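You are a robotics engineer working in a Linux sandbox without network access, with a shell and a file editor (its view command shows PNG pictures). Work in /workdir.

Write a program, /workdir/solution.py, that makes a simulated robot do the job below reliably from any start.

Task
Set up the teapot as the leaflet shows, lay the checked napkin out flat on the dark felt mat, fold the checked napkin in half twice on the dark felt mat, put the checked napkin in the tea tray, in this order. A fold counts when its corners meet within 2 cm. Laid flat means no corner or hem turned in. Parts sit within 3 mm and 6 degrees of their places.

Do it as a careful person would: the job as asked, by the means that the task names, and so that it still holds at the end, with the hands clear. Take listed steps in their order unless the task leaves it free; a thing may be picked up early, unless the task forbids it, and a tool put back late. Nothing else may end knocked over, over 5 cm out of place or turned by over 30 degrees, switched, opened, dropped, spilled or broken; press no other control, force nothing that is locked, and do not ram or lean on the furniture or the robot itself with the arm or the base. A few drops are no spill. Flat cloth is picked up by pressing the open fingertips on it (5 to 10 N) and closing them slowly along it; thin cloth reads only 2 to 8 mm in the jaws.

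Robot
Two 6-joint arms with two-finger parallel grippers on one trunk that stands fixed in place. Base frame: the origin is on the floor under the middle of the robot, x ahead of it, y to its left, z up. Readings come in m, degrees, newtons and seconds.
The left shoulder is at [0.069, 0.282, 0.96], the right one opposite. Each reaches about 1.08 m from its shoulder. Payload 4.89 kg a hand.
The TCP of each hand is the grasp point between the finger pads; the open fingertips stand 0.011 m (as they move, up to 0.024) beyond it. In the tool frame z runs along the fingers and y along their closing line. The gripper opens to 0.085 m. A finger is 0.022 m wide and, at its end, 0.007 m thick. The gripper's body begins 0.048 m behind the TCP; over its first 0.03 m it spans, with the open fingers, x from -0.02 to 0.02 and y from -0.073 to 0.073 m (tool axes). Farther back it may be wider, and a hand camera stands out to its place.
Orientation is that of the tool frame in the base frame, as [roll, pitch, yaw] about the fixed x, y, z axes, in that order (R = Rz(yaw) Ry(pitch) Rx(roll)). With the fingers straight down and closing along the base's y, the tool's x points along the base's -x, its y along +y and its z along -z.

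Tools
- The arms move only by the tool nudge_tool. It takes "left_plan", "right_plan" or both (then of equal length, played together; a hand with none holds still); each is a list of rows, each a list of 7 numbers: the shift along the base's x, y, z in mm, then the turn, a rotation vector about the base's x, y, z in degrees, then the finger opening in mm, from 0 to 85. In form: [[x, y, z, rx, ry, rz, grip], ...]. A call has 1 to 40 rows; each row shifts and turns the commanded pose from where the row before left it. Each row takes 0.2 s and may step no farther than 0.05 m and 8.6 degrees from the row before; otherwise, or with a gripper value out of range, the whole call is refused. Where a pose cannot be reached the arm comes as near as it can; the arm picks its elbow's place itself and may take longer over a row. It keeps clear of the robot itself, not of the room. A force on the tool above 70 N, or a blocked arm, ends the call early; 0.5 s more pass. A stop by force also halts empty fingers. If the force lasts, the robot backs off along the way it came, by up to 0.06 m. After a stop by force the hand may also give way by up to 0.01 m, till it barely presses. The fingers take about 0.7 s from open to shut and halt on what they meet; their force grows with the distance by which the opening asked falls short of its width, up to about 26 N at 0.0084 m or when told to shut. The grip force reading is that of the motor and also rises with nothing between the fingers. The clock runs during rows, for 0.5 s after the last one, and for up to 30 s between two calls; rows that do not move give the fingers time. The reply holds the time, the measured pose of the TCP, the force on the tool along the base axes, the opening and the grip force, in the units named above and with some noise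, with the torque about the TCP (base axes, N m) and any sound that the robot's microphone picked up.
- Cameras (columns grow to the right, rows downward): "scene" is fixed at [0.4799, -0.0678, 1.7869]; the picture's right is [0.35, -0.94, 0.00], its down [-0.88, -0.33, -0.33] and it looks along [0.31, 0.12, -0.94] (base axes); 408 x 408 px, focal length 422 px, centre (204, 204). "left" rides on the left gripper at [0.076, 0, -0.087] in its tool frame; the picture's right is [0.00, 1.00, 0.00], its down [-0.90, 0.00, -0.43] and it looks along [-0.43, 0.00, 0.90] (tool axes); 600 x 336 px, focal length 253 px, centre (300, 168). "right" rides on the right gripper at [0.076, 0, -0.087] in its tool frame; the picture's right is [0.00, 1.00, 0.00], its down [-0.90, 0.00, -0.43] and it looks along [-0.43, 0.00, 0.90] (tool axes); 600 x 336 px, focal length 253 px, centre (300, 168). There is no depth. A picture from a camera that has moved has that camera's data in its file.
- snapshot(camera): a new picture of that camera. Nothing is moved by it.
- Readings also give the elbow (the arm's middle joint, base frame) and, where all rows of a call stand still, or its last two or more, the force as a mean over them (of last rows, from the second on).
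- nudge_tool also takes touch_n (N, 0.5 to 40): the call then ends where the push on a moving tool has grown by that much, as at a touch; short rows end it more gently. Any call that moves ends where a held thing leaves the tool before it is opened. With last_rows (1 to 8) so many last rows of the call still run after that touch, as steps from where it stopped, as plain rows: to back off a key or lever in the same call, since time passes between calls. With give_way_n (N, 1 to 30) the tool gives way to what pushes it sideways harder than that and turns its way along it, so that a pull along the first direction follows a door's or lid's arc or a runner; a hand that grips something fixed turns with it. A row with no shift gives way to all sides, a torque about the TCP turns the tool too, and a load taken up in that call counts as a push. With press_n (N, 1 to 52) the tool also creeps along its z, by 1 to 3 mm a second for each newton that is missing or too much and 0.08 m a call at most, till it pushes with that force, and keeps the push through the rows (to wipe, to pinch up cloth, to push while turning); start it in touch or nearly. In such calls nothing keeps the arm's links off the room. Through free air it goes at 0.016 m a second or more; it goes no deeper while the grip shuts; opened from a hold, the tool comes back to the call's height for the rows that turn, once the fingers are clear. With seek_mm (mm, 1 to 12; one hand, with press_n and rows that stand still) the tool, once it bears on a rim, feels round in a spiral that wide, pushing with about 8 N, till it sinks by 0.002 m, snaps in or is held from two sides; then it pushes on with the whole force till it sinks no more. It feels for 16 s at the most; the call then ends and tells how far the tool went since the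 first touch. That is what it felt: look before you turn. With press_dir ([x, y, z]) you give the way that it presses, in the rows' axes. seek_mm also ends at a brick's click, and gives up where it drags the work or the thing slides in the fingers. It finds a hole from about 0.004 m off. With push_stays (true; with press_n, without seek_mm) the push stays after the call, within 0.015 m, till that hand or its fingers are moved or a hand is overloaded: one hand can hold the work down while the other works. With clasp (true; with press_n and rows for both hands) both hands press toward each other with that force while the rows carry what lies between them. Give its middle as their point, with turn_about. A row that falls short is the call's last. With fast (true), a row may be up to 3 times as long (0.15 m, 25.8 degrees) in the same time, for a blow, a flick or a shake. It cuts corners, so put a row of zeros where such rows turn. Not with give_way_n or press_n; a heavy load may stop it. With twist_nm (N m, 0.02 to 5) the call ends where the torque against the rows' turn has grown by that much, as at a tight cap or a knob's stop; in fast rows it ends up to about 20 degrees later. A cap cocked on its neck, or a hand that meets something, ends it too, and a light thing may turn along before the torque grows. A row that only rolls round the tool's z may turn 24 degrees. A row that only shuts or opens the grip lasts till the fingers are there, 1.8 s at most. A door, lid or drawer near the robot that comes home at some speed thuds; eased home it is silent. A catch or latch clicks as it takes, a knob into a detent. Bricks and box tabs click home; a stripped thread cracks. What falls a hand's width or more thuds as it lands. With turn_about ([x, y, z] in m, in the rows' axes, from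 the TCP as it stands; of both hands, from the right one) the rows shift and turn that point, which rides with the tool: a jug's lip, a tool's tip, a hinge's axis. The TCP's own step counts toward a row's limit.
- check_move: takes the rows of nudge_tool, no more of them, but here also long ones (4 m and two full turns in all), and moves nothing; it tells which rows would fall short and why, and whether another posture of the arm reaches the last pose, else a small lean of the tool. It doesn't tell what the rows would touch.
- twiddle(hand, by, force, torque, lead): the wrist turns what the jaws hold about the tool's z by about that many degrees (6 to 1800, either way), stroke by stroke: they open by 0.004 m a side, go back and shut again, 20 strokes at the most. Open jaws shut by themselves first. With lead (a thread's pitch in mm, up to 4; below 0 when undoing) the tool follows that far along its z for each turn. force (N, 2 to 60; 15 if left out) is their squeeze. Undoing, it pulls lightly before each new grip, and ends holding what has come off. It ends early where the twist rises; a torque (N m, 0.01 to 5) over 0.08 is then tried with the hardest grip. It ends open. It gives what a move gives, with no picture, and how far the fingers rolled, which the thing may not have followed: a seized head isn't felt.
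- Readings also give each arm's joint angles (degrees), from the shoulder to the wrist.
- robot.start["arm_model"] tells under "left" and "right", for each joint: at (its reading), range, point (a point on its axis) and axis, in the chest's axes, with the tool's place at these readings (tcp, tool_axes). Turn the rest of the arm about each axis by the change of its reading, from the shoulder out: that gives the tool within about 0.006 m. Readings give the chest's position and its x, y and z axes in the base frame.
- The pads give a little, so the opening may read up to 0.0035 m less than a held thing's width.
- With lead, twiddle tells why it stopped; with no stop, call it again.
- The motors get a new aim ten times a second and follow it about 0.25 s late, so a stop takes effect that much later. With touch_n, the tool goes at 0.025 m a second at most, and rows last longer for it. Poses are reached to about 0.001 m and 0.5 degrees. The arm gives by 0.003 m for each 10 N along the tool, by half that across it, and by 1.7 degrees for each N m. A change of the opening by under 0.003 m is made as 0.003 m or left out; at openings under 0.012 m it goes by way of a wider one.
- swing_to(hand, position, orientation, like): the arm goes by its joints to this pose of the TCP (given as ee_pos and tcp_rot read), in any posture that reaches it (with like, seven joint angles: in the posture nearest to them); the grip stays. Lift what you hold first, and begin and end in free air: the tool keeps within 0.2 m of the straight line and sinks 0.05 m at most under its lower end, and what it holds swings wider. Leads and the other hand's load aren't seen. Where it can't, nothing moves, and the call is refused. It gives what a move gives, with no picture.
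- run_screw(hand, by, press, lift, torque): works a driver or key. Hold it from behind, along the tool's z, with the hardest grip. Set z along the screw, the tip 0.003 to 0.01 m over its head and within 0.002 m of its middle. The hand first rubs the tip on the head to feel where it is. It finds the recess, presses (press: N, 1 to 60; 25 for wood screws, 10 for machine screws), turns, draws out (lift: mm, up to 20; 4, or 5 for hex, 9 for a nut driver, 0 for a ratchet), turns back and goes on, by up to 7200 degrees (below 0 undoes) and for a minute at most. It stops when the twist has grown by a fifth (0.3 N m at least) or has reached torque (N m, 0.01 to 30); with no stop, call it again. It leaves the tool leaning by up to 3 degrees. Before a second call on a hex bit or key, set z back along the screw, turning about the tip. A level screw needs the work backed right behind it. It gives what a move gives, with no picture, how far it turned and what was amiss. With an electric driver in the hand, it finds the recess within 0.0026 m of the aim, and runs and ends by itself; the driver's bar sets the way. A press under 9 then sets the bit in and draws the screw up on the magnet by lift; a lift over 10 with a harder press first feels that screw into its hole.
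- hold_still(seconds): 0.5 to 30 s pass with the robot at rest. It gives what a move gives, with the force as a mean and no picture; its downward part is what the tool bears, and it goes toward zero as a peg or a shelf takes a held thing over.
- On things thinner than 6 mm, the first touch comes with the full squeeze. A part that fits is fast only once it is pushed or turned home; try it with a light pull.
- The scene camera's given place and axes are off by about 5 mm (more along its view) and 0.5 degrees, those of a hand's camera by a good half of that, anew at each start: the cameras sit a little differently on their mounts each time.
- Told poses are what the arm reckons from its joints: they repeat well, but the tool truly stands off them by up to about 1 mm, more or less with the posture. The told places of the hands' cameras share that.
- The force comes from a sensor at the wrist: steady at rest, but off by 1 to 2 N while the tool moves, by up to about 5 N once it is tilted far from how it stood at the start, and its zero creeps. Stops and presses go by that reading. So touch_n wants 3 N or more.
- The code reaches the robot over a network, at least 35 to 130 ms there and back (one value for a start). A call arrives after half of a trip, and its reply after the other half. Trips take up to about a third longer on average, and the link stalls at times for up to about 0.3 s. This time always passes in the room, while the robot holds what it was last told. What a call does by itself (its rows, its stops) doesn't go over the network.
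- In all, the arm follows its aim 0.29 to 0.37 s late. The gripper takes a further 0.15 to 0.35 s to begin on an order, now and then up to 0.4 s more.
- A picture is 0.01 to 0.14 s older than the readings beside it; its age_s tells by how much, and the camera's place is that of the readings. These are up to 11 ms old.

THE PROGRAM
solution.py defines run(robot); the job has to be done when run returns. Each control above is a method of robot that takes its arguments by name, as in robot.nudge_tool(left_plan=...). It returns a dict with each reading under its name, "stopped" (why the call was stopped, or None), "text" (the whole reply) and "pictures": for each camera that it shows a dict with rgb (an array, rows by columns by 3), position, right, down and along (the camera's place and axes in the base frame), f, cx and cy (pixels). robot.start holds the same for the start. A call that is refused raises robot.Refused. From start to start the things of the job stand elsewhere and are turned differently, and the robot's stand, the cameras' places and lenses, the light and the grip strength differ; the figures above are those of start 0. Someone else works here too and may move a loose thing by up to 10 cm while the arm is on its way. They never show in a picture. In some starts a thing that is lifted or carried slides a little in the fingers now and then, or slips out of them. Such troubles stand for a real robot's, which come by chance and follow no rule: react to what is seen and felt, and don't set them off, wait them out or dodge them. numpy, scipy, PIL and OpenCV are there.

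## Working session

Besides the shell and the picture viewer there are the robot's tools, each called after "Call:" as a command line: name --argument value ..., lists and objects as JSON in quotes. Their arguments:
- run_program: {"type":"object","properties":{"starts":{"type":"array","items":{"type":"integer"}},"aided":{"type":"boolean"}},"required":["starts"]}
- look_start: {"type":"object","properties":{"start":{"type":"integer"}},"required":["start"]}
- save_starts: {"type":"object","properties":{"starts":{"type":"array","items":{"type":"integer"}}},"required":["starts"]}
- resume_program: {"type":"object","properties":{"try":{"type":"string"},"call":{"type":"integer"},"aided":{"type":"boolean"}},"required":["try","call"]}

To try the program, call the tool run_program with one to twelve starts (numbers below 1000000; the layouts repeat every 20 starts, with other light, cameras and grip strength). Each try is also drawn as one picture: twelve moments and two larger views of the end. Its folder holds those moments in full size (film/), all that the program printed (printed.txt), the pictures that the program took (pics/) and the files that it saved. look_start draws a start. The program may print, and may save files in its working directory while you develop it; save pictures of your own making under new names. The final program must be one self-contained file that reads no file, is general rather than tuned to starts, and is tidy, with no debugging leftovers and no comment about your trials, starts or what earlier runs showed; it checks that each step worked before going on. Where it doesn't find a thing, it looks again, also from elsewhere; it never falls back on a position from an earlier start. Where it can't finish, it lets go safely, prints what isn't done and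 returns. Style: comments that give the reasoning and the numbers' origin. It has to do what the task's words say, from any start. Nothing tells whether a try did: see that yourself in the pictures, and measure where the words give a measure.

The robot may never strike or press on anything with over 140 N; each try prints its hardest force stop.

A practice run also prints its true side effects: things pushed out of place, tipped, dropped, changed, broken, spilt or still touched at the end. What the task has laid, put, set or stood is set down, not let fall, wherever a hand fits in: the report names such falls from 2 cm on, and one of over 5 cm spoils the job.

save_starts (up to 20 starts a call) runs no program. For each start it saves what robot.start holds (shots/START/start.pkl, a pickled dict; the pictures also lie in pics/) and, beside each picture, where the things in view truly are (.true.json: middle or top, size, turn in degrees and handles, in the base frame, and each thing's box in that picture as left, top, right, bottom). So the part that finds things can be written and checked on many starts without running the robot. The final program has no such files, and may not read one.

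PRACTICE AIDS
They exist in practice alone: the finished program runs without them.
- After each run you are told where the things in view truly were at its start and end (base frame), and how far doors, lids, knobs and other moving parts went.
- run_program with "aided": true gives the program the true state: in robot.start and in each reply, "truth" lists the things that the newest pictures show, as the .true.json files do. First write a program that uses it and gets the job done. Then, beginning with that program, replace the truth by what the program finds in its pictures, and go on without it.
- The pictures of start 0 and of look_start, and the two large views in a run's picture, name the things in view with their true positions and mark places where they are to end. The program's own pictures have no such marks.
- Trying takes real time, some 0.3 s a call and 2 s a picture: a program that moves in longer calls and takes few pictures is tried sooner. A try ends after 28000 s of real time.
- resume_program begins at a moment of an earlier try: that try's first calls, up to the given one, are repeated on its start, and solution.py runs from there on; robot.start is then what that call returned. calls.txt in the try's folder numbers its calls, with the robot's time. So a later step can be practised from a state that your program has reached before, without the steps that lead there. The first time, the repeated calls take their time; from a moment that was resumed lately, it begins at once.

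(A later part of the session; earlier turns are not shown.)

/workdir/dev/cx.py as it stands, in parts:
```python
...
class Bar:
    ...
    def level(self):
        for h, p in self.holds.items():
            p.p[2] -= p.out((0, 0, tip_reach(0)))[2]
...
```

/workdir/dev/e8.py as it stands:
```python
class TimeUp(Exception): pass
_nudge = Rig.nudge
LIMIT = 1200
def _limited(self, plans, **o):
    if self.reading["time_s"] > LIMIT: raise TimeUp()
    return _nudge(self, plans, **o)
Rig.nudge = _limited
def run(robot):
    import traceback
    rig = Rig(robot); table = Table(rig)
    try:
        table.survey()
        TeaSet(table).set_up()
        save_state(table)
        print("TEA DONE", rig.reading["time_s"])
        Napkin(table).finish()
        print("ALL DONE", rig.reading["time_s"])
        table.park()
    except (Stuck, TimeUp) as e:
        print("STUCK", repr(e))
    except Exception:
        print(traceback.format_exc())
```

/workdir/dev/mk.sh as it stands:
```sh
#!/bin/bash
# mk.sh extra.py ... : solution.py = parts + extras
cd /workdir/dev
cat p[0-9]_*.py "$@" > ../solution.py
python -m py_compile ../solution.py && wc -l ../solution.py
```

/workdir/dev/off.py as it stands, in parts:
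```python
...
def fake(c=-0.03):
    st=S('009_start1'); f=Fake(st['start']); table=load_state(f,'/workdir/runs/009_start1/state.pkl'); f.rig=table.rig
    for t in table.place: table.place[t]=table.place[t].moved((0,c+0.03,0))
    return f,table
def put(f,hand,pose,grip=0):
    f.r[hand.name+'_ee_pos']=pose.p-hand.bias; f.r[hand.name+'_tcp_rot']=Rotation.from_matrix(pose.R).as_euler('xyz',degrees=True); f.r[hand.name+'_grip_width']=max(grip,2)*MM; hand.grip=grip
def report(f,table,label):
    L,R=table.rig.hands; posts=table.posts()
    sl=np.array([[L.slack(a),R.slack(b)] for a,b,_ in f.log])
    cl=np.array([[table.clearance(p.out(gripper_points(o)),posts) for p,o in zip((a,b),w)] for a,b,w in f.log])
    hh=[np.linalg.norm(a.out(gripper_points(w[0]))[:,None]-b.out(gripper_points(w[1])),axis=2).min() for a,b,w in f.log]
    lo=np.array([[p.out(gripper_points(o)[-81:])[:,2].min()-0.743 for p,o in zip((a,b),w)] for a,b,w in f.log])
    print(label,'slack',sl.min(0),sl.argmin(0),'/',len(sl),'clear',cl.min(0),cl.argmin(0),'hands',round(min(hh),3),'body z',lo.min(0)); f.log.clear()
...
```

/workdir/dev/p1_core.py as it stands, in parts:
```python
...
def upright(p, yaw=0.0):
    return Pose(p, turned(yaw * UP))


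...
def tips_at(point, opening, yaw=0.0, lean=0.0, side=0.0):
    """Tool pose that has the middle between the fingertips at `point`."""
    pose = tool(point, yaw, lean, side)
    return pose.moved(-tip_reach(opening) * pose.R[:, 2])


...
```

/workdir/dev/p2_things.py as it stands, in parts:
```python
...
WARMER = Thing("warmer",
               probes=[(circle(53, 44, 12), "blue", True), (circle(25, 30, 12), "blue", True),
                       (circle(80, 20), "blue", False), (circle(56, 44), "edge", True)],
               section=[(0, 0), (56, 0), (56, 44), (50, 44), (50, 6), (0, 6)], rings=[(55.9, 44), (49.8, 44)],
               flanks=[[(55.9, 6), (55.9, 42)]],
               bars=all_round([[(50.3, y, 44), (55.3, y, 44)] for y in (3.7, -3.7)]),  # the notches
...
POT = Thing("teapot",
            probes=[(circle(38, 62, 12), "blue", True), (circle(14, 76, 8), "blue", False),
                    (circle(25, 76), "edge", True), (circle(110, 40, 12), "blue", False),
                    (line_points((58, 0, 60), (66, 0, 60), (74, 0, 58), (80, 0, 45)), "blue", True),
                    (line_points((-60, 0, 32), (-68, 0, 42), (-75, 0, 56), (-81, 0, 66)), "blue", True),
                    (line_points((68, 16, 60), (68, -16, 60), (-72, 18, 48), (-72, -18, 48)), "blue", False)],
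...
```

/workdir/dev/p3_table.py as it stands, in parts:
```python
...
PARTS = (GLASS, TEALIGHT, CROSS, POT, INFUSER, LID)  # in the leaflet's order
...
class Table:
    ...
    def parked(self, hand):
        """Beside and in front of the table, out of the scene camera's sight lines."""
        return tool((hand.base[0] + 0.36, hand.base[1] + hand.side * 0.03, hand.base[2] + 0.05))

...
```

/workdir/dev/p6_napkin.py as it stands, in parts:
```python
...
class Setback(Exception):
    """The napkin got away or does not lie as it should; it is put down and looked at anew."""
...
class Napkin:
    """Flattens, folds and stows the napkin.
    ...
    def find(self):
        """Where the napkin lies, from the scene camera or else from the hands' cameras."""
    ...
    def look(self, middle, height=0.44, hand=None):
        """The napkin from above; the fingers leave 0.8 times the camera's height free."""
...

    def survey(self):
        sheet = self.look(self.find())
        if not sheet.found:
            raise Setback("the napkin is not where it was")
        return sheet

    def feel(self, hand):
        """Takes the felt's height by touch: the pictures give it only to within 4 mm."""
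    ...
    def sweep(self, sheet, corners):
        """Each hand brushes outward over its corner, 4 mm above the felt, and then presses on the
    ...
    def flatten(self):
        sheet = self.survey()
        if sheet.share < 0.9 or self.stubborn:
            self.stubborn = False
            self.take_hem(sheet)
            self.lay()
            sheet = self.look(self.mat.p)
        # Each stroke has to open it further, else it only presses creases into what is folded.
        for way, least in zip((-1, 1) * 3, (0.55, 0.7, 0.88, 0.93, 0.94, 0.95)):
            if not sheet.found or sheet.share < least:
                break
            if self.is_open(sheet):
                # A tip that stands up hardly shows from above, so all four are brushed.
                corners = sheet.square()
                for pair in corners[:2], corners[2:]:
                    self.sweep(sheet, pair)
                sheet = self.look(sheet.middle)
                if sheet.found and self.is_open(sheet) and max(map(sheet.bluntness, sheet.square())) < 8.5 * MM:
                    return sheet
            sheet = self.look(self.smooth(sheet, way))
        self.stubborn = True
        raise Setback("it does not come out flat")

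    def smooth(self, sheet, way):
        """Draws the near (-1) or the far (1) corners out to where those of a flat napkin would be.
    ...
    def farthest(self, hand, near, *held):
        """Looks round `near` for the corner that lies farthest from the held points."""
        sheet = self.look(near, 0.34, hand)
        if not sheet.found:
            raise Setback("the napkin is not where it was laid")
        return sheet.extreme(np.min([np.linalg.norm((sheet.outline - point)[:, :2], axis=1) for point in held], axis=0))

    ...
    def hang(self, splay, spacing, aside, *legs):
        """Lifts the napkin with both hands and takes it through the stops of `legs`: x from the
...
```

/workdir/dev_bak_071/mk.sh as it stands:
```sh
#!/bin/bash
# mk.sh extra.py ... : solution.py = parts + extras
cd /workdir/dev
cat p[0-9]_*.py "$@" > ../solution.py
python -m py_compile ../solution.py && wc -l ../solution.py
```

```bash
cd /workdir/dev; python - <<'EOF'
s=open('p6_napkin.py').read()
def rep(a,b):
    global s
    assert s.count(a)==1,(s.count(a),a)
    s=s.replace(a,b)
rep('''    def survey(self):
        sheet = self.look(self.find())
        if not sheet.found:
''','''    def see(self, middle, height=0.44, hand=None):
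        sheet = self.look(middle, height, hand)
        if not sheet.found:
''')
rep('''        sheet = self.survey()
        if sheet.share < 0.9''','''        sheet = self.see(self.find())
        if sheet.share < 0.9''')
rep('''            sheet = self.look(self.mat.p)
''','''            sheet = self.see(self.mat.p)
''')
rep('''            if not sheet.found or sheet.share < least:''','''            if sheet.share < least:''')
rep('''                sheet = self.look(sheet.middle)
                if sheet.found and self.is_open''','''                sheet = self.see(sheet.middle)
                if self.is_open''')
rep('''self.look(self.smooth(sheet, way))''','''self.see(self.smooth(sheet, way))''')
rep('''        sheet = self.look(near, 0.34, hand)
        if not sheet.found:
            raise Setback("the napkin is not where it was laid")
''','''        sheet = self.see(near, 0.34, hand)
''')
rep('''            sheet = self.survey()
        frame''','''            sheet = self.see(self.find())
        frame''')
open('p6_napkin.py','w').write(s)
EOF
grep -n "survey" p6_napkin.py; sed -i 's/^LIMIT = 1200/LIMIT = 1100/' e8.py; ./mk.sh dbg.py e8.py
cat > f6.py <<'EOF'
from off import *
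for c in (0.07,-0.03,-0.13):
    f,table=fake(c); n=Napkin(table); L,R=table.rig.hands
    for t in PARTS: table.place[t]=upright(table.place[WARMER].p+(0,0,0.05 if t is POT else 0),-90)
    put(f,L,table.parked(L),85); put(f,R,table.parked(R),85)
    for h in (L,R): n.feel(h); table.level[h]=0.743
    report(f,table,'feel')
    class Sh:
        middle=n.mat.p+(0.02,0,0)
        def tip(s,c): return c
    for sx in (-1,1):
        n.sweep(Sh(),[Sh.middle+(sx*0.139,0.139,0),Sh.middle+(sx*0.139,-0.139,0)]); report(f,table,'sweep%d'%sx)
    put(f,L,tips_at((0.75,0.2,0.8),0,-90)); put(f,R,tips_at((0.75,-0.1,0.8),0,90)); n.holds=lambda h:True
    n.hang(0,0.3,0.02,[(-0.05, 0.23, 10), (0.17, 0.21, 30)], [(0.165, 0.187, 30), (0.01, 0.147, 25), (-0.13, 0.035, 5), (-0.175, 0.012, 0)]); report(f,table,'tri')
EOF
python f6.py
```

```text
2128 ../solution.py
feel left 741.888541130637 748.888541130637 [0. 0. 0.] 2.0
feel right 741.4513321320906 748.4513321320906 [0. 0. 0.] 2.0
feel slack [0.1469 0.0955] [31 78] / 94 clear [0.1   0.067] [ 0 56] hands 0.41 body z [0.0779 0.0775]
sweep-1 slack [0.1461 0.0936] [12 12] / 42 clear [0.1    0.0278] [ 0 31] hands 0.109 body z [0.076 0.076]
sweep1 slack [0.0088 0.0114] [30 30] / 31 clear [0.0758 0.029 ] [20 20] hands 0.131 body z [0.0733 0.0621]Traceback (most recent call last):
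  File "/workdir/dev/f6.py", line 14, in <module>
    n.hang(0,0.3,0.02,[(-0.05, 0.23, 10), (0.17, 0.21, 30)], [(0.165, 0.187, 30), (0.01, 0.147, 25), (-0.13, 0.035, 5), (-0.175, 0.012, 0)]); report(f,table,'tri')
    ~~~~~~^^^^^^^^^^^^^^^^^^^^^^^^^^^^^^^^^^^^^^^^^^^^^^^^^^^^^^^^^^^^^^^^^^^^^^^^^^^^^^^^^^^^^^^^^^^^^^^^^^^^^^^^^^^^^^^^^^^^^^^^^^^^^^^^^^
  File "/workdir/dev/p6_napkin.py", line 413, in hang
    snap("hang", "scene")
    ^^^^
NameError: name 'snap' is not defined
```

```bash
cd /workdir/dev; sed -i '1a import lib; lib.snap=lambda *a:None' f6.py; python f6.py | grep -v "^feel [lr]"
```

```text
feel slack [0.1469 0.0955] [31 78] / 94 clear [0.1   0.067] [ 0 56] hands 0.41 body z [0.0779 0.0775]
sweep-1 slack [0.1461 0.0936] [12 12] / 42 clear [0.1    0.0278] [ 0 31] hands 0.109 body z [0.076 0.076]
sweep1 slack [0.0088 0.0114] [30 30] / 31 clear [0.0758 0.029 ] [20 20] hands 0.131 body z [0.0733 0.0621]
tri slack [0.069  0.0233] [19 21] / 39 clear [0.1   0.051] [0 0] hands 0.2 body z [0.084 0.084]
feel slack [0.0941 0.1481] [33 80] / 94 clear [0.1    0.0747] [ 0 58] hands 0.393 body z [0.0779 0.0775]
sweep-1 slack [0.1132 0.1372] [12 12] / 42 clear [0.1    0.0283] [ 0 31] hands 0.108 body z [0.076 0.076]
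sweep1 slack [0.0243 0.0218] [30 30] / 31 clear [0.0775 0.0308] [20 20] hands 0.131 body z [0.0621 0.0712]
tri slack [0.042  0.0489] [20 19] / 39 clear [0.1    0.0526] [ 0 36] hands 0.2 body z [0.084 0.084]
feel slack [0.0331 0.1907] [35 82] / 94 clear [0.1    0.0861] [ 0 60] hands 0.322 body z [0.0779 0.0775]
sweep-1 slack [0.0663 0.1661] [14 14] / 44 clear [0.1    0.0289] [ 0 33] hands 0.112 body z [0.076 0.076]
sweep1 slack [0.0067 0.021 ] [30 30] / 31 clear [0.0786 0.0325] [20 20] hands 0.14 body z [0.0513 0.0733]
tri slack [0.022  0.0735] [22 22] / 42 clear [0.1    0.0526] [ 0 39] hands 0.2 body z [0.084 0.084]
```

Call:
run_program --starts '[25,30,31,34,36,37,38,39,44,42,32,49]' --aided true

```text
start 25: the program ran to its end; ended at 1101 s after 532 calls; force stops 0; side effects: wj napkin is still touched; picture: runs/072_start25/film.png
truly, at the start (base frame, m): tealight glass middle [0.698, -0.155, 0.749], turned 68.0 degrees; tealight middle [0.727, -0.084, 0.751], turned -179.0 degrees; warmer cross middle [0.779, 0.058, 0.75], turned -91.0 degrees; teapot middle [0.927, 0.021, 0.781], turned -106.0 degrees; tea infuser middle [0.808, -0.121, 0.773], turned -174.0 degrees; teapot lid middle [0.928, -0.162, 0.759], turned -149.0 degrees; checked napkin middle [0.785, 0.303, 0.759], its own corners [[0.717, 0.389, 0.766], [0.751, 0.278, 0.743], [0.798, 0.203, 0.741], [0.827, 0.344, 0.742]], 28% lying open; dark felt mat top [0.828, -0.03, 0.743], turned 180.0 degrees; tea tray top [0.843, -0.36, 0.746], turned 180.0 degrees; tea tray middle [0.843, -0.36, 0.752], turned -90.0 degrees; tea warmer middle [0.971, -0.36, 0.768], turned -90.0 degrees
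truly, at the end (base frame, m): teapot middle [0.969, -0.359, 0.834], turned -90.0 degrees; tea infuser middle [0.969, -0.36, 0.852], turned 169.0 degrees; teapot lid middle [0.97, -0.36, 0.891], turned -163.0 degrees; checked napkin middle [0.848, -0.031, 0.748], its own corners [[0.72, -0.17, 0.745], [0.97, -0.144, 0.749], [0.989, 0.076, 0.772], [0.73, 0.104, 0.744]], 79% lying open; dark felt mat top [0.828, -0.03, 0.743], turned 180.0 degrees; tea set leaflet middle [1.16, -0.025, 0.873], turned -88.0 degrees; tea warmer middle [0.971, -0.36, 0.768], turned -90.0 degrees; tea tray middle [0.843, -0.36, 0.752], turned -90.0 degrees
TEA DONE 389.6
starting on the napkin again: the napkin slipped
starting on the napkin again: what was taken for a corner was none
starting on the napkin again: what was taken for a corner was none
starting on the napkin again: it does not come out flat
STUCK TimeUp()

start 30: the program ran to its end; ended at 679 s after 345 calls; force stops 0; side effects: none; picture: runs/072_start30/film.png
truly, at the start (base frame, m): tealight glass middle [0.746, -0.104, 0.749], turned 79.0 degrees; tealight middle [0.743, -0.184, 0.751], turned -108.0 degrees; warmer cross middle [0.735, 0.061, 0.75], turned -54.0 degrees; teapot middle [0.934, 0.004, 0.781], turned -88.0 degrees; tea infuser middle [0.939, -0.146, 0.773], turned -177.0 degrees; teapot lid middle [0.861, -0.152, 0.759], turned -76.0 degrees; checked napkin middle [0.814, 0.241, 0.758], its own corners [[0.786, 0.351, 0.741], [0.784, 0.232, 0.743], [0.807, 0.132, 0.745], [0.854, 0.306, 0.741]], 32% lying open; dark felt mat top [0.828, -0.03, 0.743], turned 180.0 degrees; tea tray top [0.843, -0.36, 0.746], turned 180.0 degrees; tea tray middle [0.843, -0.36, 0.752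], turned -90.0 degrees; tea warmer middle [0.971, -0.36, 0.768], turned -90.0 degrees
truly, at the end (base frame, m): warmer cross middle [0.97, -0.361, 0.789], turned -91.0 degrees; teapot middle [0.97, -0.359, 0.834], turned -90.0 degrees; tea infuser middle [0.97, -0.36, 0.852], turned 169.0 degrees; teapot lid middle [0.97, -0.359, 0.891], turned -91.0 degrees; checked napkin middle [0.767, -0.348, 0.748], its own corners [[0.692, -0.289, 0.748], [0.701, -0.288, 0.749], [0.698, -0.291, 0.755], [0.696, -0.292, 0.747]], 27% lying open; dark felt mat top [0.828, -0.03, 0.743], turned 180.0 degrees; tea tray top [0.843, -0.36, 0.746], turned 180.0 degrees
TEA DONE 313.3
ALL DONE 675.8

start 31: the program ran to its end; ended at 1103 s after 526 calls; force stops 0; side effects: wj napkin is still touched; picture: runs/072_start31/film.png
truly, at the start (base frame, m): tealight glass middle [0.764, -0.11, 0.749], turned 86.0 degrees; tealight middle [0.715, -0.172, 0.751], turned 4.0 degrees; warmer cross middle [0.753, 0.022, 0.75], turned 163.0 degrees; teapot middle [0.908, 0.011, 0.781], turned -90.0 degrees; tea infuser middle [0.878, -0.174, 0.773], turned 168.0 degrees; teapot lid middle [1.004, -0.019, 0.759], turned 92.0 degrees; checked napkin middle [0.811, 0.292, 0.758], its own corners [[0.741, 0.372, 0.741], [0.78, 0.262, 0.743], [0.853, 0.217, 0.77], [0.821, 0.366, 0.741]], 28% lying open; dark felt mat top [0.828, -0.03, 0.743], turned 180.0 degrees; tea tray top [0.843, -0.36, 0.746], turned 180.0 degrees; tea tray middle [0.843, -0.36, 0.752], turned -90.0 degrees; tea warmer middle [0.971, -0.36, 0.768], turned -90.0 degrees
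truly, at the end (base frame, m): tealight glass middle [0.971, -0.361, 0.758], turned 66.0 degrees; warmer cross middle [0.97, -0.361, 0.789], turned 90.0 degrees; teapot middle [0.971, -0.359, 0.834], turned -90.0 degrees; tea infuser middle [0.97, -0.361, 0.852], turned 156.0 degrees; teapot lid middle [0.971, -0.36, 0.891], turned 73.0 degrees; checked napkin middle [0.768, -0.166, 0.756], its own corners [[0.719, -0.086, 0.749], [0.716, -0.109, 0.748], [0.715, -0.101, 0.744], [0.716, -0.088, 0.746]], 25% lying open; dark felt mat top [0.828, -0.03, 0.743], turned 180.0 degrees; tea tray top [0.843, -0.36, 0.746], turned 180.0 degrees; tea tray middle [0.843, -0.36, 0.752], turned -90.0 degrees; tea warmer middle [0.971, -0.36, 0.768], turned -90.0 degrees
TEA DONE 341.9
starting on the napkin again: it does not come out flat
STUCK TimeUp()

start 34: the program ran to its end; ended at 1101 s after 536 calls; force stops 0; side effects: wj napkin is still touched; picture: runs/072_start34/film.png
truly, at the start (base frame, m): tealight glass middle [0.713, -0.223, 0.749], turned 45.0 degrees; tealight middle [0.983, -0.206, 0.751], turned -133.0 degrees; warmer cross middle [0.757, -0.084, 0.75], turned -16.0 degrees; teapot middle [0.962, -0.059, 0.781], turned -4.0 degrees; tea infuser middle [0.891, -0.208, 0.773], turned 111.0 degrees; teapot lid middle [0.87, 0.064, 0.759], turned -111.0 degrees; checked napkin middle [0.844, 0.24, 0.755], its own corners [[0.798, 0.345, 0.741], [0.814, 0.223, 0.741], [0.883, 0.107, 0.741], [0.896, 0.313, 0.741]], 36% lying open; dark felt mat top [0.828, -0.08, 0.743], turned 180.0 degrees; tea tray top [0.843, -0.41, 0.746], turned 180.0 degrees; tea tray middle [0.843, -0.41, 0.752], turned -90.0 degrees
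truly, at the end (base frame, m): tealight glass middle [0.97, -0.411, 0.758], turned 29.0 degrees; tealight middle [0.97, -0.411, 0.764], turned -145.0 degrees; warmer cross middle [0.97, -0.411, 0.789], turned 0.0 degrees; teapot middle [0.97, -0.409, 0.834], turned -90.0 degrees; tea infuser middle [0.97, -0.411, 0.852], turned 97.0 degrees; teapot lid middle [0.971, -0.41, 0.891], turned -141.0 degrees; checked napkin middle [0.756, 0.206, 0.751], its own corners [[0.739, 0.362, 0.743], [0.718, 0.14, 0.765], [0.736, 0.052, 0.763], [0.754, 0.196, 0.741]], 28% lying open; dark felt mat top [0.828, -0.08, 0.743], turned 180.0 degrees
TEA DONE 294.9
starting on the napkin again: the napkin slipped
starting on the napkin again: the napkin slipped
starting on the napkin again: what was taken for a corner was none
starting on the napkin again: what was taken for a corner was none
starting on the napkin again: what was taken for a corner was none
starting on the napkin again: what was taken for a corner was none
STUCK TimeUp()

start 36: the program ran to its end; ended at 730 s after 371 calls; force stops 0; side effects: none; picture: runs/072_start36/film.png
truly, at the start (base frame, m): tealight glass middle [0.917, -0.122, 0.749], turned 145.0 degrees; tealight middle [0.687, -0.081, 0.751], turned 84.0 degrees; warmer cross middle [0.784, 0.048, 0.75], turned 143.0 degrees; teapot middle [0.973, 0.07, 0.781], turned -123.0 degrees; tea infuser middle [0.686, -0.163, 0.773], turned -25.0 degrees; teapot lid middle [0.788, -0.095, 0.759], turned -117.0 degrees; checked napkin middle [0.897, 0.302, 0.761], its own corners [[0.834, 0.384, 0.764], [0.878, 0.276, 0.743], [0.935, 0.21, 0.741], [0.908, 0.385, 0.741]], 27% lying open; dark felt mat top [0.828, -0.03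, 0.743], turned 180.0 degrees; tea tray top [0.843, -0.36, 0.746], turned 180.0 degrees; tea tray middle [0.843, -0.36, 0.752], turned -90.0 degrees
truly, at the end (base frame, m): warmer cross middle [0.97, -0.36, 0.789], turned 90.0 degrees; teapot middle [0.97, -0.359, 0.834], turned -90.0 degrees; tea infuser middle [0.971, -0.361, 0.852], turned -41.0 degrees; teapot lid middle [0.972, -0.36, 0.891], turned -138.0 degrees; checked napkin middle [0.768, -0.352, 0.75], its own corners [[0.704, -0.293, 0.752], [0.702, -0.296, 0.746], [0.694, -0.294, 0.747], [0.704, -0.288, 0.75]], 26% lying open; dark felt mat top [0.828, -0.03, 0.743], turned 180.0 degrees; tea tray top [0.843, -0.36, 0.746], turned 180.0 degrees
TEA DONE 345.4
ALL DONE 727.0

start 37: the program ran to its end; ended at 760 s after 380 calls; force stops 0; side effects: none; picture: runs/072_start37/film.png
truly, at the start (base frame, m): tealight glass middle [0.716, -0.044, 0.749], turned 76.0 degrees; tealight middle [0.789, -0.03, 0.751], turned -80.0 degrees; warmer cross middle [0.759, 0.074, 0.75], turned -85.0 degrees; teapot middle [0.935, 0.087, 0.781], turned 85.0 degrees; tea infuser middle [0.893, -0.076, 0.773], turned 134.0 degrees; teapot lid middle [0.799, -0.114, 0.759], turned 10.0 degrees; checked napkin middle [0.867, 0.291, 0.757], its own corners [[0.846, 0.403, 0.741], [0.838, 0.269, 0.741], [0.849, 0.213, 0.741], [0.922, 0.352, 0.741]], 29% lying open; dark felt mat top [0.828, -0.03, 0.743], turned 180.0 degrees; tea tray top [0.843, -0.36, 0.746], turned 180.0 degrees; tea tray middle [0.843, -0.36, 0.752], turned -90.0 degrees; tea warmer middle [0.971, -0.36, 0.768], turned -90.0 degrees
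truly, at the end (base frame, m): warmer cross middle [0.97, -0.361, 0.789], turned -90.0 degrees; teapot middle [0.97, -0.36, 0.834], turned -90.0 degrees; teapot lid middle [0.971, -0.361, 0.891], turned -10.0 degrees; checked napkin middle [0.775, -0.36, 0.751], its own corners [[0.702, -0.296, 0.748], [0.716, -0.292, 0.749], [0.709, -0.312, 0.753], [0.707, -0.298, 0.747]], 26% lying open; dark felt mat top [0.828, -0.03, 0.743], turned 180.0 degrees; tea tray top [0.843, -0.36, 0.746], turned 180.0 degrees
TEA DONE 390.4
ALL DONE 756.4

start 38: the program ran to its end; ended at 1102 s after 557 calls; force stops 0; side effects: none; picture: runs/072_start38/film.png
truly, at the start (base frame, m): tealight glass middle [0.673, -0.158, 0.749], turned -154.0 degrees; tealight middle [0.649, -0.067, 0.751], turned 100.0 degrees; warmer cross middle [0.75, 0.012, 0.75], turned 177.0 degrees; teapot middle [0.907, 0.057, 0.781], turned -93.0 degrees; tea infuser middle [0.892, -0.145, 0.773], turned -95.0 degrees; teapot lid middle [0.801, -0.107, 0.759], turned 4.0 degrees; checked napkin middle [0.878, 0.301, 0.761], its own corners [[0.836, 0.397, 0.741], [0.839, 0.275, 0.743], [0.878, 0.229, 0.763], [0.928, 0.349, 0.741]], 26% lying open; dark felt mat top [0.828, -0.03, 0.743], turned 180.0 degrees; tea tray top [0.843, -0.36, 0.746], turned 180.0 degrees; tea tray middle [0.843, -0.36, 0.752], turned -90.0 degrees; tea warmer middle [0.971, -0.36, 0.768], turned -90.0 degrees
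truly, at the end (base frame, m): warmer cross middle [0.97, -0.361, 0.789], turned -180.0 degrees; teapot middle [0.97, -0.359, 0.834], turned -89.0 degrees; tea infuser middle [0.969, -0.361, 0.852], turned -108.0 degrees; teapot lid middle [0.97, -0.361, 0.891], turned -15.0 degrees; checked napkin middle [0.771, 0.012, 0.758], its own corners [[0.727, 0.027, 0.744], [0.733, 0.019, 0.751], [0.678, 0.051, 0.761], [0.786, 0.017, 0.744]], 21% lying open; dark felt mat top [0.828, -0.03, 0.743], turned 180.0 degrees; tea tray top [0.843, -0.36, 0.746], turned 180.0 degrees; tea tray middle [0.843, -0.36, 0.752], turned -90.0 degrees; tea set leaflet middle [1.156, 0.013, 0.873], turned -83.0 degrees
TEA DONE 319.4
starting on the napkin again: it does not come out flat
starting on the napkin again: the corners do not meet
starting on the napkin again: no corner was to be had as it lay
STUCK TimeUp()

start 39: the program ran to its end; ended at 710 s after 368 calls; force stops 0; side effects: none; picture: runs/072_start39/film.png
truly, at the start (base frame, m): tealight glass middle [0.687, -0.189, 0.749], turned -126.0 degrees; tealight middle [0.723, -0.113, 0.751], turned 4.0 degrees; warmer cross middle [0.757, 0.021, 0.75], turned -15.0 degrees; teapot middle [0.964, -0.008, 0.781], turned 7.0 degrees; tea infuser middle [0.908, -0.121, 0.773], turned -179.0 degrees; teapot lid middle [0.8, -0.101, 0.759], turned 5.0 degrees; checked napkin middle [0.844, 0.31, 0.759], its own corners [[0.864, 0.411, 0.741], [0.805, 0.308, 0.741], [0.833, 0.217, 0.741], [0.89, 0.34, 0.741]], 30% lying open; dark felt mat top [0.828, -0.03, 0.743], turned 180.0 degrees; tea tray top [0.843, -0.36, 0.746], turned 180.0 degrees; tea tray middle [0.843, -0.36, 0.752], turned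 -90.0 degrees; tea warmer middle [0.971, -0.36, 0.768], turned -90.0 degrees
truly, at the end (base frame, m): teapot middle [0.971, -0.36, 0.834], turned -88.0 degrees; teapot lid middle [0.973, -0.362, 0.891], turned -12.0 degrees; checked napkin middle [0.77, -0.348, 0.75], its own corners [[0.696, -0.287, 0.748], [0.708, -0.287, 0.749], [0.706, -0.288, 0.755], [0.7, -0.292, 0.747]], 27% lying open; dark felt mat top [0.828, -0.03, 0.743], turned 180.0 degrees; tea tray top [0.843, -0.36, 0.746], turned 180.0 degrees
TEA DONE 348.4
ALL DONE 706.5

start 44: the program ran to its end; ended at 1101 s after 560 calls; force stops 0; side effects: wj napkin is still touched; picture: runs/072_start44/film.png
truly, at the start (base frame, m): tealight glass middle [0.647, -0.201, 0.749], turned -111.0 degrees; tealight middle [0.833, -0.253, 0.751], turned -98.0 degrees; warmer cross middle [0.73, -0.063, 0.75], turned -102.0 degrees; teapot middle [0.942, -0.09, 0.781], turned 131.0 degrees; tea infuser middle [0.747, -0.221, 0.773], turned 59.0 degrees; teapot lid middle [0.948, -0.255, 0.759], turned 104.0 degrees; checked napkin middle [0.815, 0.193, 0.757], its own corners [[0.764, 0.285, 0.743], [0.777, 0.164, 0.743], [0.816, 0.112, 0.743], [0.869, 0.241, 0.741]], 30% lying open; dark felt mat top [0.828, -0.13, 0.743], turned -180.0 degrees; tea tray top [0.843, -0.46, 0.746], turned -180.0 degrees; tea tray middle [0.843, -0.46, 0.752], turned -90.0 degrees
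truly, at the end (base frame, m): warmer cross middle [0.97, -0.459, 0.789], turned -90.0 degrees; teapot middle [0.97, -0.458, 0.834], turned -90.0 degrees; tea infuser middle [0.971, -0.46, 0.852], turned 41.0 degrees; teapot lid middle [0.972, -0.46, 0.891], turned 91.0 degrees; checked napkin middle [0.747, 0.212, 0.757], its own corners [[0.751, 0.199, 0.764], [0.756, 0.324, 0.741], [0.782, 0.196, 0.746], [0.686, 0.058, 0.752]], 39% lying open; dark felt mat top [0.828, -0.13, 0.743], turned -180.0 degrees; tea tray top [0.843, -0.46, 0.746], turned 180.0 degrees
TEA DONE 392.2
starting on the napkin again: the napkin slipped
starting on the napkin again: what was taken for a corner was none
starting on the napkin again: what was taken for a corner was none
starting on the napkin again: what was taken for a corner was none
starting on the napkin again: what was taken for a corner was none
STUCK TimeUp()

start 42: the program ran to its end; ended at 845 s after 431 calls; force stops 0; side effects: none; picture: runs/072_start42/film.png
truly, at the start (base frame, m): tealight glass middle [0.927, -0.132, 0.749], turned 135.0 degrees; tealight middle [0.686, -0.18, 0.751], turned -68.0 degrees; warmer cross middle [0.661, -0.021, 0.75], turned 125.0 degrees; teapot middle [0.962, -0.008, 0.781], turned 20.0 degrees; tea infuser middle [0.807, -0.158, 0.773], turned 4.0 degrees; teapot lid middle [0.793, -0.004, 0.759], turned -169.0 degrees; checked napkin middle [0.885, 0.279, 0.758], its own corners [[0.853, 0.394, 0.741], [0.839, 0.276, 0.743], [0.888, 0.16, 0.741], [0.915, 0.322, 0.741]], 32% lying open; dark felt mat top [0.828, -0.03, 0.743], turned 180.0 degrees; tea tray top [0.843, -0.36, 0.746], turned 180.0 degrees; tea tray middle [0.843, -0.36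, 0.752], turned -90.0 degrees
truly, at the end (base frame, m): teapot middle [0.969, -0.36, 0.834], turned -90.0 degrees; tea infuser middle [0.968, -0.361, 0.852], turned -12.0 degrees; teapot lid middle [0.969, -0.362, 0.891], turned 166.0 degrees; checked napkin middle [0.77, -0.35, 0.75], its own corners [[0.699, -0.289, 0.747], [0.706, -0.287, 0.748], [0.704, -0.291, 0.758], [0.704, -0.291, 0.747]], 26% lying open; dark felt mat top [0.828, -0.03, 0.743], turned 180.0 degrees; tea tray top [0.843, -0.36, 0.746], turned 180.0 degrees
TEA DONE 339.5
ALL DONE 841.8

start 32: the program ran to its end; ended at 707 s after 385 calls; force stops 0; side effects: none; picture: runs/072_start32/film.png
truly, at the start (base frame, m): tealight glass middle [0.742, -0.153, 0.749], turned 172.0 degrees; tealight middle [0.859, -0.149, 0.751], turned -97.0 degrees; warmer cross middle [0.683, 0.106, 0.75], turned 59.0 degrees; teapot middle [0.88, 0.068, 0.781], turned 3.0 degrees; tea infuser middle [1.001, -0.102, 0.773], turned 61.0 degrees; teapot lid middle [0.621, -0.093, 0.756], turned 93.0 degrees; checked napkin middle [0.809, 0.329, 0.76], its own corners [[0.788, 0.431, 0.741], [0.756, 0.305, 0.743], [0.813, 0.231, 0.741], [0.85, 0.375, 0.741]], 27% lying open; dark felt mat top [0.828, -0.03, 0.743], turned 180.0 degrees; tea tray top [0.843, -0.36, 0.746], turned 180.0 degrees
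truly, at the end (base frame, m): warmer cross middle [0.971, -0.361, 0.789], turned -1.0 degrees; teapot middle [0.97, -0.36, 0.834], turned -89.0 degrees; teapot lid middle [0.971, -0.362, 0.891], turned 66.0 degrees; checked napkin middle [0.777, -0.358, 0.748], its own corners [[0.704, -0.298, 0.747], [0.708, -0.297, 0.748], [0.708, -0.301, 0.755], [0.709, -0.3, 0.747]], 27% lying open; dark felt mat top [0.828, -0.03, 0.743], turned 180.0 degrees; tea tray top [0.843, -0.36, 0.746], turned 180.0 degrees
TEA DONE 341.3
ALL DONE 703.5

start 49: the program ran to its end; ended at 728 s after 363 calls; force stops 0; side effects: none; picture: runs/072_start49/film.png
truly, at the start (base frame, m): tealight glass middle [0.746, -0.242, 0.749], turned 35.0 degrees; tealight middle [0.654, -0.281, 0.751], turned -117.0 degrees; warmer cross middle [0.751, -0.1, 0.75], turned 9.0 degrees; teapot middle [0.937, -0.046, 0.781], turned -133.0 degrees; tea infuser middle [0.953, -0.228, 0.773], turned 27.0 degrees; teapot lid middle [0.844, -0.253, 0.759], turned -165.0 degrees; checked napkin middle [0.889, 0.186, 0.757], its own corners [[0.815, 0.287, 0.741], [0.854, 0.181, 0.743], [0.978, 0.052, 0.748], [0.906, 0.233, 0.741]], 38% lying open; dark felt mat top [0.828, -0.13, 0.743], turned -180.0 degrees; tea tray top [0.843, -0.46, 0.746], turned -180.0 degrees
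truly, at the end (base frame, m): tealight glass middle [0.97, -0.46, 0.758], turned 18.0 degrees; warmer cross middle [0.97, -0.461, 0.789], turned 0.0 degrees; teapot middle [0.969, -0.46, 0.834], turned -89.0 degrees; tea infuser middle [0.968, -0.461, 0.852], turned 13.0 degrees; teapot lid middle [0.969, -0.462, 0.891], turned -179.0 degrees; checked napkin middle [0.77, -0.457, 0.751], its own corners [[0.71, -0.401, 0.751], [0.703, -0.394, 0.747], [0.7, -0.39, 0.748], [0.714, -0.389, 0.753]], 27% lying open; dark felt mat top [0.828, -0.13, 0.743], turned -180.0 degrees; tea tray top [0.843, -0.46, 0.746], turned -180.0 degrees
TEA DONE 305.7
ALL DONE 724.4
```

```bash
cd /workdir/dev; python brief.py 072 25 30 31 34 36 37 38 39 44 42 32 49; grep -h "^feel" /workdir/runs/072_*/log.txt; python f3.py 072; python f2.py 072 | cut -c1-150
```

```text
25 : <TEA DONE 389.6> sl1.6 kite0.339 sr2.0 tip0.231 sl1.6 <lost stopped in row 3 (left hand): the held thing left the t> <AGAIN: the napkin slipped> sl8.2 kite0.19 <AGAIN: what was taken for a corner wa> sl3.1 kite0.218 <AGAIN: what was taken for a corner wa> sl2.0 kite0.312 sr2.0 tip0.247 sl2.0 [25]0.755/32b[3,0,0,0] [26]0.952/10b[4,0,0,1] [27]0.955/11b[3,0,0,1] [28]0.96/9b[4,0,0,1] [29]0.957/12b[4,0,0,2] [30]0.963/9b[4,0,0,2] <AGAIN: it does not come out flat> sl0.0 sl2.3 kite0.326 sr1.6 tip0.232 sl2.3 <STUCK TimeUp()>
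30 : <TEA DONE 313.3> sl2.0 kite0.355 sr2.0 tip0.243 sl2.0 [11]0.828/33b[1,3,0,0] [12]0.971/8b[0,2,0,0] [13]0.971/8b[0,2,0,0] sl2.0+r2.0 F[16]140x284=>10(z6) sr2.0+l2.5 F[22]144x148=>13(z7) sr2.5 F[25]144x145=>9(z11) <ALL DONE 675.8>
31 : <TEA DONE 341.9> sl2.5 kite0.301 sr1.9 tip0.224 sl1.5 sl1.9 [12]0.584/41b[0,4,4,13] <AGAIN: it does not come out flat> sl1.9 kite0.313 sr1.9 tip0.228 sl1.9 [24]0.787/21b[3,2,0,0] [25]0.961/7OUTb[1,0,0,0] [26]0.982/5b[1,0,1,2] [27]0.983/6OUTb[1,1,0,1] [28]0.984/5b[2,1,0,2] [29]0.984/6OUTb[1,0,0,3] [30]0.987/5b[2,0,1,3] [31]0.984/5OUTb[1,1,0,4] [32]0.988/4b[2,0,1,5] [33]0.987/5b[1,1,1,3] sl1.9+r2.5 F[36]142x280=>6(z4) sr1.9+l2.5 F[42]141x149=>16(z5) sr1.9 <STUCK TimeUp()>
34 : <TEA DONE 294.9> sl2.5 kite0.343 sr2.5 tip0.235 sl2.5 [11]0.778/30b[0,0,0,0] [12]0.97/6b[0,0,1,0] [13]0.97/6b[0,0,2,3] sl2.1+r2.1 F[16]142x282=>5(z1) sr2.9+l5.5 F[22]142x147=>10(z4) sr11.6 <lost stopped in row 4 (right hand): the held thing left the > <AGAIN: the napkin slipped> sl1.1 sl5.1 <lost stopped in row 4 (left hand): the held thing left the t> <AGAIN: the napkin slipped> sl1.5 sl2.1 kite0.116 <AGAIN: what was taken for a corner wa> sl7.6 kite0.254 <AGAIN: what was taken for a corner wa> sl2.1 kite0.208 <AGAIN: what was taken for a corner wa> sl2.1 kite0.24 <AGAIN: what was taken for a corner wa> sl1.5 sl1.5 sl11.6 kite0.279 <STUCK TimeUp()>
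36 : <TEA DONE 345.4> sl1.6 kite0.337 sr10.3 tip0.212 sl1.6 [11]0.694/12b[3,1,6,0] [12]0.886/44b[3,0,8,3] [13]0.987/4b[2,0,1,1] [14]0.989/4b[2,1,1,0] sl2.1+r2.1 F[16]141x282=>6(z8) sr1.6+l2.8 F[22]143x155=>16(z6) sr3.7 F[25]144x150=>12(z8) <ALL DONE 727.0>
37 : <TEA DONE 390.4> sl2.0 kite0.32 sr2.4 tip0.244 sl2.4 [11]0.861/31b[0,2,0,0] [12]0.973/7b[0,0,1,0] [13]0.972/6b[0,0,4,0] sl2.0+r2.0 F[15]142x279=>4(z4) sr2.0+l3.1 F[21]143x150=>11(z8) sr4.1 F[24]139x145=>22(z9) <ALL DONE 756.4>
38 : <TEA DONE 319.4> sl2.9 kite0.292 sr2.3 tip0.202 sl2.0 [11]0.594/48b[0,7,5,0] [12]0.801/16b[0,0,1,0] <AGAIN: it does not come out flat> sl1.7 kite0.346 sr2.0 tip0.24 sl1.7 [24]0.824/31b[1,3,0,0] [25]0.966/8b[0,3,0,0] [26]0.973/10OUTb[0,3,0,0] [27]0.973/11b[0,2,0,0] [28]0.978/11OUTb[0,3,0,0] [29]0.972/13b[0,2,0,0] [30]0.977/11OUTb[0,3,0,0] [31]0.978/11b[0,3,0,0] [32]0.979/11b[0,3,0,0] sl2.0+r2.0 F[34]140x283=>15(z13) sr1.7+l4.1 F[40]145x154=>18(z12) sr0.0 F[42]143x154=>19(z12) sr1.7 F[45]152x160=>58(z17) <AGAIN: the corners do not meet> sr3.2 <AGAIN: no corner was to be had as it > <STUCK TimeUp()>
39 : <TEA DONE 348.4> sl2.0 kite0.329 sr2.0 tip0.238 sl2.0 [11]0.833/28b[2,4,0,0] [12]0.966/7b[0,4,1,0] [13]0.968/9b[0,4,0,0] sl2.4+r2.0 F[15]140x282=>15(z11) sr1.6+l2.7 F[21]142x152=>14(z9) sr4.0 F[24]144x147=>12(z11) <ALL DONE 706.5>
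44 : <TEA DONE 392.2> sl2.3 kite0.332 sr2.0 tip0.238 sl5.2 sl2.0 [12]0.81/25b[0,9,0,0] [13]0.955/9OUTb[0,10,0,0] [14]0.962/7b[0,10,0,0] [15]0.964/8OUTb[0,10,0,0] [16]0.969/6b[0,10,1,0] [17]0.97/7b[0,3,0,0] sl2.0+r2.3 F[20]140x282=>10(z12) sr1.6+l4.0 <lost None [4.0, 0.8]> <AGAIN: the napkin slipped> sl2.0 kite0.208 <AGAIN: what was taken for a corner wa> sl3.2 kite0.183 <AGAIN: what was taken for a corner wa> sl3.2 kite0.208 <AGAIN: what was taken for a corner wa> sl4.4 kite0.222 <AGAIN: what was taken for a corner wa> sl2.0 <STUCK TimeUp()>
42 : <TEA DONE 339.5> sl2.0 kite0.334 sr2.0 tip0.221 sl5.1 sl6.2 sl2.0 [13]0.747/35OUTb[0,12,0,0] [14]0.94/4b[0,4,0,0] [15]0.937/6b[0,6,0,1] [16]0.972/5b[0,4,6,0] [17]0.976/3b[0,4,8,0] [18]0.976/5b[0,4,5,0] [19]0.977/5b[0,4,4,1] sl2.3+r2.0 F[21]140x282=>9(z7) sr1.6+l3.5 F[27]142x147=>14(z11) sr3.9 F[30]143x144=>12(z14) <ALL DONE 841.8>
32 : <TEA DONE 341.3> sl1.9 kite0.313 sr1.9 tip0.244 sl1.9 [11]0.86/33b[0,0,1,0] [12]0.947/21b[0,0,0,0] [13]0.971/12b[0,1,0,0] [14]0.97/12b[0,0,0,0] sl2.4+r1.9 F[16]142x283=>17(z15) sr2.4+l2.9 F[22]143x144=>33(z9) sr3.1 F[25]142x144=>9(z11) <ALL DONE 703.5>
49 : <TEA DONE 305.7> sl2.0 kite0.339 sr2.4 tip0.234 sl2.0 [11]0.794/24b[0,1,0,0] [12]0.965/7b[0,1,0,0] [13]0.965/7b[0,1,0,0] [14]0.972/7b[0,1,0,0] [15]0.972/7b[0,1,0,0] sl2.4+r2.0 F[17]142x282=>6(z4) sr2.0+l3.6 F[23]145x145=>12(z4) sr3.6 F[26]139x145=>15(z9) <ALL DONE 724.4>
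feel left 741.439 742.398 [-0.8  0.2  4.3] 0.0
feel right 741.709 743.339 [-0.3 -0.3  3. ] 0.0
feel left 741.466 742.286 [0.5 0.4 2.7] 0.0
feel right 744.084 744.293 [-0.5 -0.6  1.9] 0.0
feel left 742.013 742.365 [-0.9  0.4  3.2] 0.0
feel right 742.537 743.254 [ 0.  -0.7  2.8] 0.0
feel left 739.119 740.196 [ 0.4 -1.   1.6] 0.0
feel right 742.334 742.768 [-0.6 -0.5  3.4] 0.0
feel left 741.655 742.276 [-0.5 -0.1  3.6] 0.0
feel right 742.342 743.628 [-0.3 -0.4  2.6] 0.0
feel left 741.853 741.734 [-0.5  0.7  3. ] 0.0
feel right 743.561 743.624 [-0.8 -0.1  2.7] 0.0
feel left 741.767 742.325 [-0.4  0.3  2.8] 0.0
feel right 741.41 742.0 [-1.5 -1.4  4.3] 0.0
feel left 742.084 742.476 [-0.2  0.2  2.5] 0.0
feel right 740.89 743.85 [0.6 0.1 2.6] 0.0
feel left 742.694 742.196 [-0.5  0.3  3.8] 0.0
feel right 743.729 743.903 [-0.8  0.9  3.2] 0.0
feel left 742.259 742.814 [-0.3  0.3  3.2] 0.0
feel right 741.679 743.332 [-0.6 -0.4  3. ] 0.0
feel left 742.664 742.366 [-0.2  0.2  3.8] 0.0
feel right 742.788 743.2 [ 0.  -0.6  2.9] 0.0
feel left 740.699 741.474 [-0.5  0.   1.3] 0.0
feel right 741.833 743.486 [-1.3 -0.1  3.3] 0.0
072/30#19  D 13 nearLow nearTop farLow farTop [4. 4. 0.] [-8.  1.  0.] [ 4. -5.  1.] [-0. -1.  7.]  pre [ 8. -2.  5.] [ 4. -3.  6.]
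072/31#39  D 16 nearLow nearTop farLow farTop [6. 3. 2.] [-6.  2.  0.] [8. 1. 4.] [-6. -7.  5.]  pre [ 2. -5.  3.] [-6. -0.  1.]
072/34#19  D 10 nearLow nearTop farLow farTop [-2.  0.  0.] [2. 0. 1.] [ 4. -3.  1.] [-4.  3.  4.]  pre [-6.  3. -1.] [-1. -1.  1.]
072/36#19  D 16 nearLow nearTop farLow farTop [-0.  9.  0.] [-4. -2. -1.] [ 4. -2.  3.] [ 0. -6.  6.]  pre [6. 1. 5.] [-2. -3.  1.]
072/37#18  D 11 nearLow nearTop farLow farTop [2. 7. 1.] [-2. -3.  0.] [ 4. -3.  2.] [-2. -1.  8.]  pre [ 6. -3.  1.] [-2. -1.  6.]
072/38#37  D 18 nearLow nearTop farLow farTop [2. 9. 2.] [-4.  6.  0.] [ 4. -9.  1.] [-2. -5. 12.]  pre [ 9. -5. 13.] [-4. -5. 12.]
072/39#18  D 14 nearLow nearTop farLow farTop [3. 7. 1.] [-5.  2.  0.] [ 2. -6.  1.] [ 0. -4.  9.]  pre [ 9. -5. 11.] [ 5. -1.  4.]
072/42#24  D 14 nearLow nearTop farLow farTop [2. 6. 0.] [-4. -0.  0.] [ 3. -2.  0.] [-1. -2. 11.]  pre [ 6. -1.  1.] [ 1. -3.  8.]
072/49#20  D 12 nearLow nearTop farLow farTop [2. 6. 0.] [-4.  2.  0.] [ 4. -4.  3.] [-2. -4.  4.]  pre [ 7. -0.  4.] [ 2. -3.  1.]
[[ 1.9  5.8  0.7]
 [-3.9  1.   0. ]
 [ 3.9 -3.7  1.8]
 [-1.9 -3.   7.3]]
[[2.2 2.7 0.8]
 [2.7 2.5 0.5]
 [1.4 2.7 1.2]
 [2.  2.9 2.7]]
072/30 19 f2 (prot0,prot,dlow,dtop) [(1, 3, 12, 15), (2, 2, -19, -16)] edge [-2.8135 -2.0592 -1.47 ('2.5', '28.8') [0.1441 0.148 ] 
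072/31 39 f2 (prot0,prot,dlow,dtop) [(0, 0, 15, 18), (2, 4, -18, -17)] edge [-1.4684 -1.0236 -0.66 ('2.5', '23.8') [0.141 0.149] 0.
072/32 19 f2 (prot0,prot,dlow,dtop) [(1, 2, 14, 16), (2, 2, -20, -18)] edge [0.1557 0.5954 1.7174] ('2.9', '29.0') [0.143  0.1443] 
072/34 19 f2 (prot0,prot,dlow,dtop) [(0, 0, 12, 11), (-3, -3, -16, -19)] edge [-0.8776 -0.4241  1.34 ('5.5', '5.2') [0.1424 0.1474] 
072/36 19 f2 (prot0,prot,dlow,dtop) [(2, 3, 14, 13), (-1, 0, -17, -16)] edge [-1.4857 -1.1642 -0.88 ('2.8', '31.7') [0.1426 0.1549] 
072/37 18 f2 (prot0,prot,dlow,dtop) [(0, 1, 14, 14), (1, 2, -17, -15)] edge [-0.8132 -0.4521 -0.07 ('3.1', '33.2') [0.1431 0.1496] 
072/38 37 f2 (prot0,prot,dlow,dtop) [(3, 4, 17, 14), (3, 4, -15, -13)] edge [-1.1886 -0.7303  0.21 ('4.1', '7.3') [0.1428 0.1537] 
072/39 18 f2 (prot0,prot,dlow,dtop) [(0, 1, 12, 14), (4, 5, -16, -16)] edge [-0.5891 -0.2479  0.34 ('2.7', '35.8') [0.1422 0.1518] 
072/42 24 f2 (prot0,prot,dlow,dtop) [(0, 2, 12, 13), (-1, 0, -16, -15)] edge [-0.2497  0.1295  1.11 ('3.5', '29.7') [0.1418 0.147 ] 
072/44 23 f2 (prot0,prot,dlow,dtop) [(1, 3, 11, 13), (3, 4, -15, -14)] edge [0.1449 0.7453 1.0706] ('4.0', '19.6') 
072/49 20 f2 (prot0,prot,dlow,dtop) [(0, 2, 13, 15), (0, 0, -18, -17)] edge [-0.0103  0.46    1.18 ('3.6', '21.8') [0.145  0.1452] 
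```

```bash
cd /workdir/dev; cat show.sh log.sh; ./log.sh 072_start44 24 50 | cut -c1-190; ./show.sh 072_start44 25 45 0.7 7
```

```text
#!/bin/bash
# show.sh run from to scale cols : montage of numbered pictures
cd /workdir/runs/$1
python /workdir/dev/mont.py /workdir/v/${6:-a}.png ${4:-0.7} ${5:-7} $(ls [0-9]*.png | awk -v a=$2 -v b=$3 '{n=$0+0; if (n>=a && n<=b) print n, $0}' | sort -n | cut -d' ' -f2)
#!/bin/bash
# log.sh run from to : compact log between numbered pictures
awk -v a=$2 -v b=$3 '/^[0-9]+[a-z]/{n=$1+0} n>=a && n<=b' /workdir/runs/$1/log.txt | sed -E 's/np.float64\(([-0-9.]{1,5})[0-9]*\)/\1/g; s/array//g; s/, /,/g; s/ +/ /g' | grep -vE "${4:-^xxx}" | cut -c1-170
25look t 818.5 open 0.18 top 0.793 K [[716,-34,744],[717,-51,748],[782,-43,744],[703,-52,744]] near 66.0 all 80.0
26close t 830.1 open 0.18 top 0.793 K [[716,-34,744],[717,-51,748],[782,-43,744],[703,-52,744]] near 66.0 all 80.0
shut [('left',2.0,16.5)]
27look t 863.4 open 0.26 top 0.793 K [[720,175,741],[826,141,750],[717,233,741],[685,250,751]] near 112.0 all 178.0
kite 0.208 0.06 0.649
starting on the napkin again: what was taken for a corner was none
28look t 883.1 open 0.28 top 0.792 K [[719,173,741],[827,143,750],[717,234,741],[684,248,749]] near 112.0 all 177.0
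29close t 887.0 open 0.28 top 0.792 K [[719,173,741],[827,143,750],[717,234,741],[684,248,749]] near 112.0 all 177.0
shut [('left',3.2,19.5)]
30look t 920.0 open 0.27 top 0.791 K [[734,268,743],[718,179,741],[760,236,741],[745,366,740]] near 99.0 all 189.0
kite 0.183 0.06 0.805
starting on the napkin again: what was taken for a corner was none
31look t 940.9 open 0.29 top 0.797 K [[734,269,743],[719,179,741],[761,236,741],[745,369,741]] near 101.0 all 192.0
32close t 946.9 open 0.29 top 0.797 K [[734,269,743],[719,179,741],[761,236,741],[745,369,741]] near 101.0 all 192.0
shut [('left',3.2,3.7)]
33look t 986.1 open 0.32 top 0.785 K [[748,139,764],[758,280,753],[740,308,744],[672,162,741]] near 83.0 all 170.0
kite 0.208 0.06 0.741
starting on the napkin again: what was taken for a corner was none
34look t 1005.3 open 0.34 top 0.784 K [[748,139,764],[758,279,753],[743,306,741],[672,163,741]] near 83.0 all 169.0
35close t 1010.0 open 0.34 top 0.784 K [[748,139,764],[758,279,753],[743,306,741],[672,163,741]] near 83.0 all 169.0
shut [('left',4.4,3.8)]
36look t 1045.6 open 0.31 top 0.783 K [[692,389,763],[716,185,765],[756,135,741],[755,207,740]] near 194.0 all 263.0
kite 0.222 0.06 0.9
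starting on the napkin again: what was taken for a corner was none
37look t 1066.5 open 0.33 top 0.782 K [[676,386,752],[716,185,765],[756,135,741],[755,207,740]] near 196.0 all 264.0
38close t 1071.0 open 0.33 top 0.782 K [[676,386,752],[716,185,765],[756,135,741],[755,207,740]] near 196.0 all 264.0
shut [('left',2.0,17.3)]
STUCK TimeUp()
```

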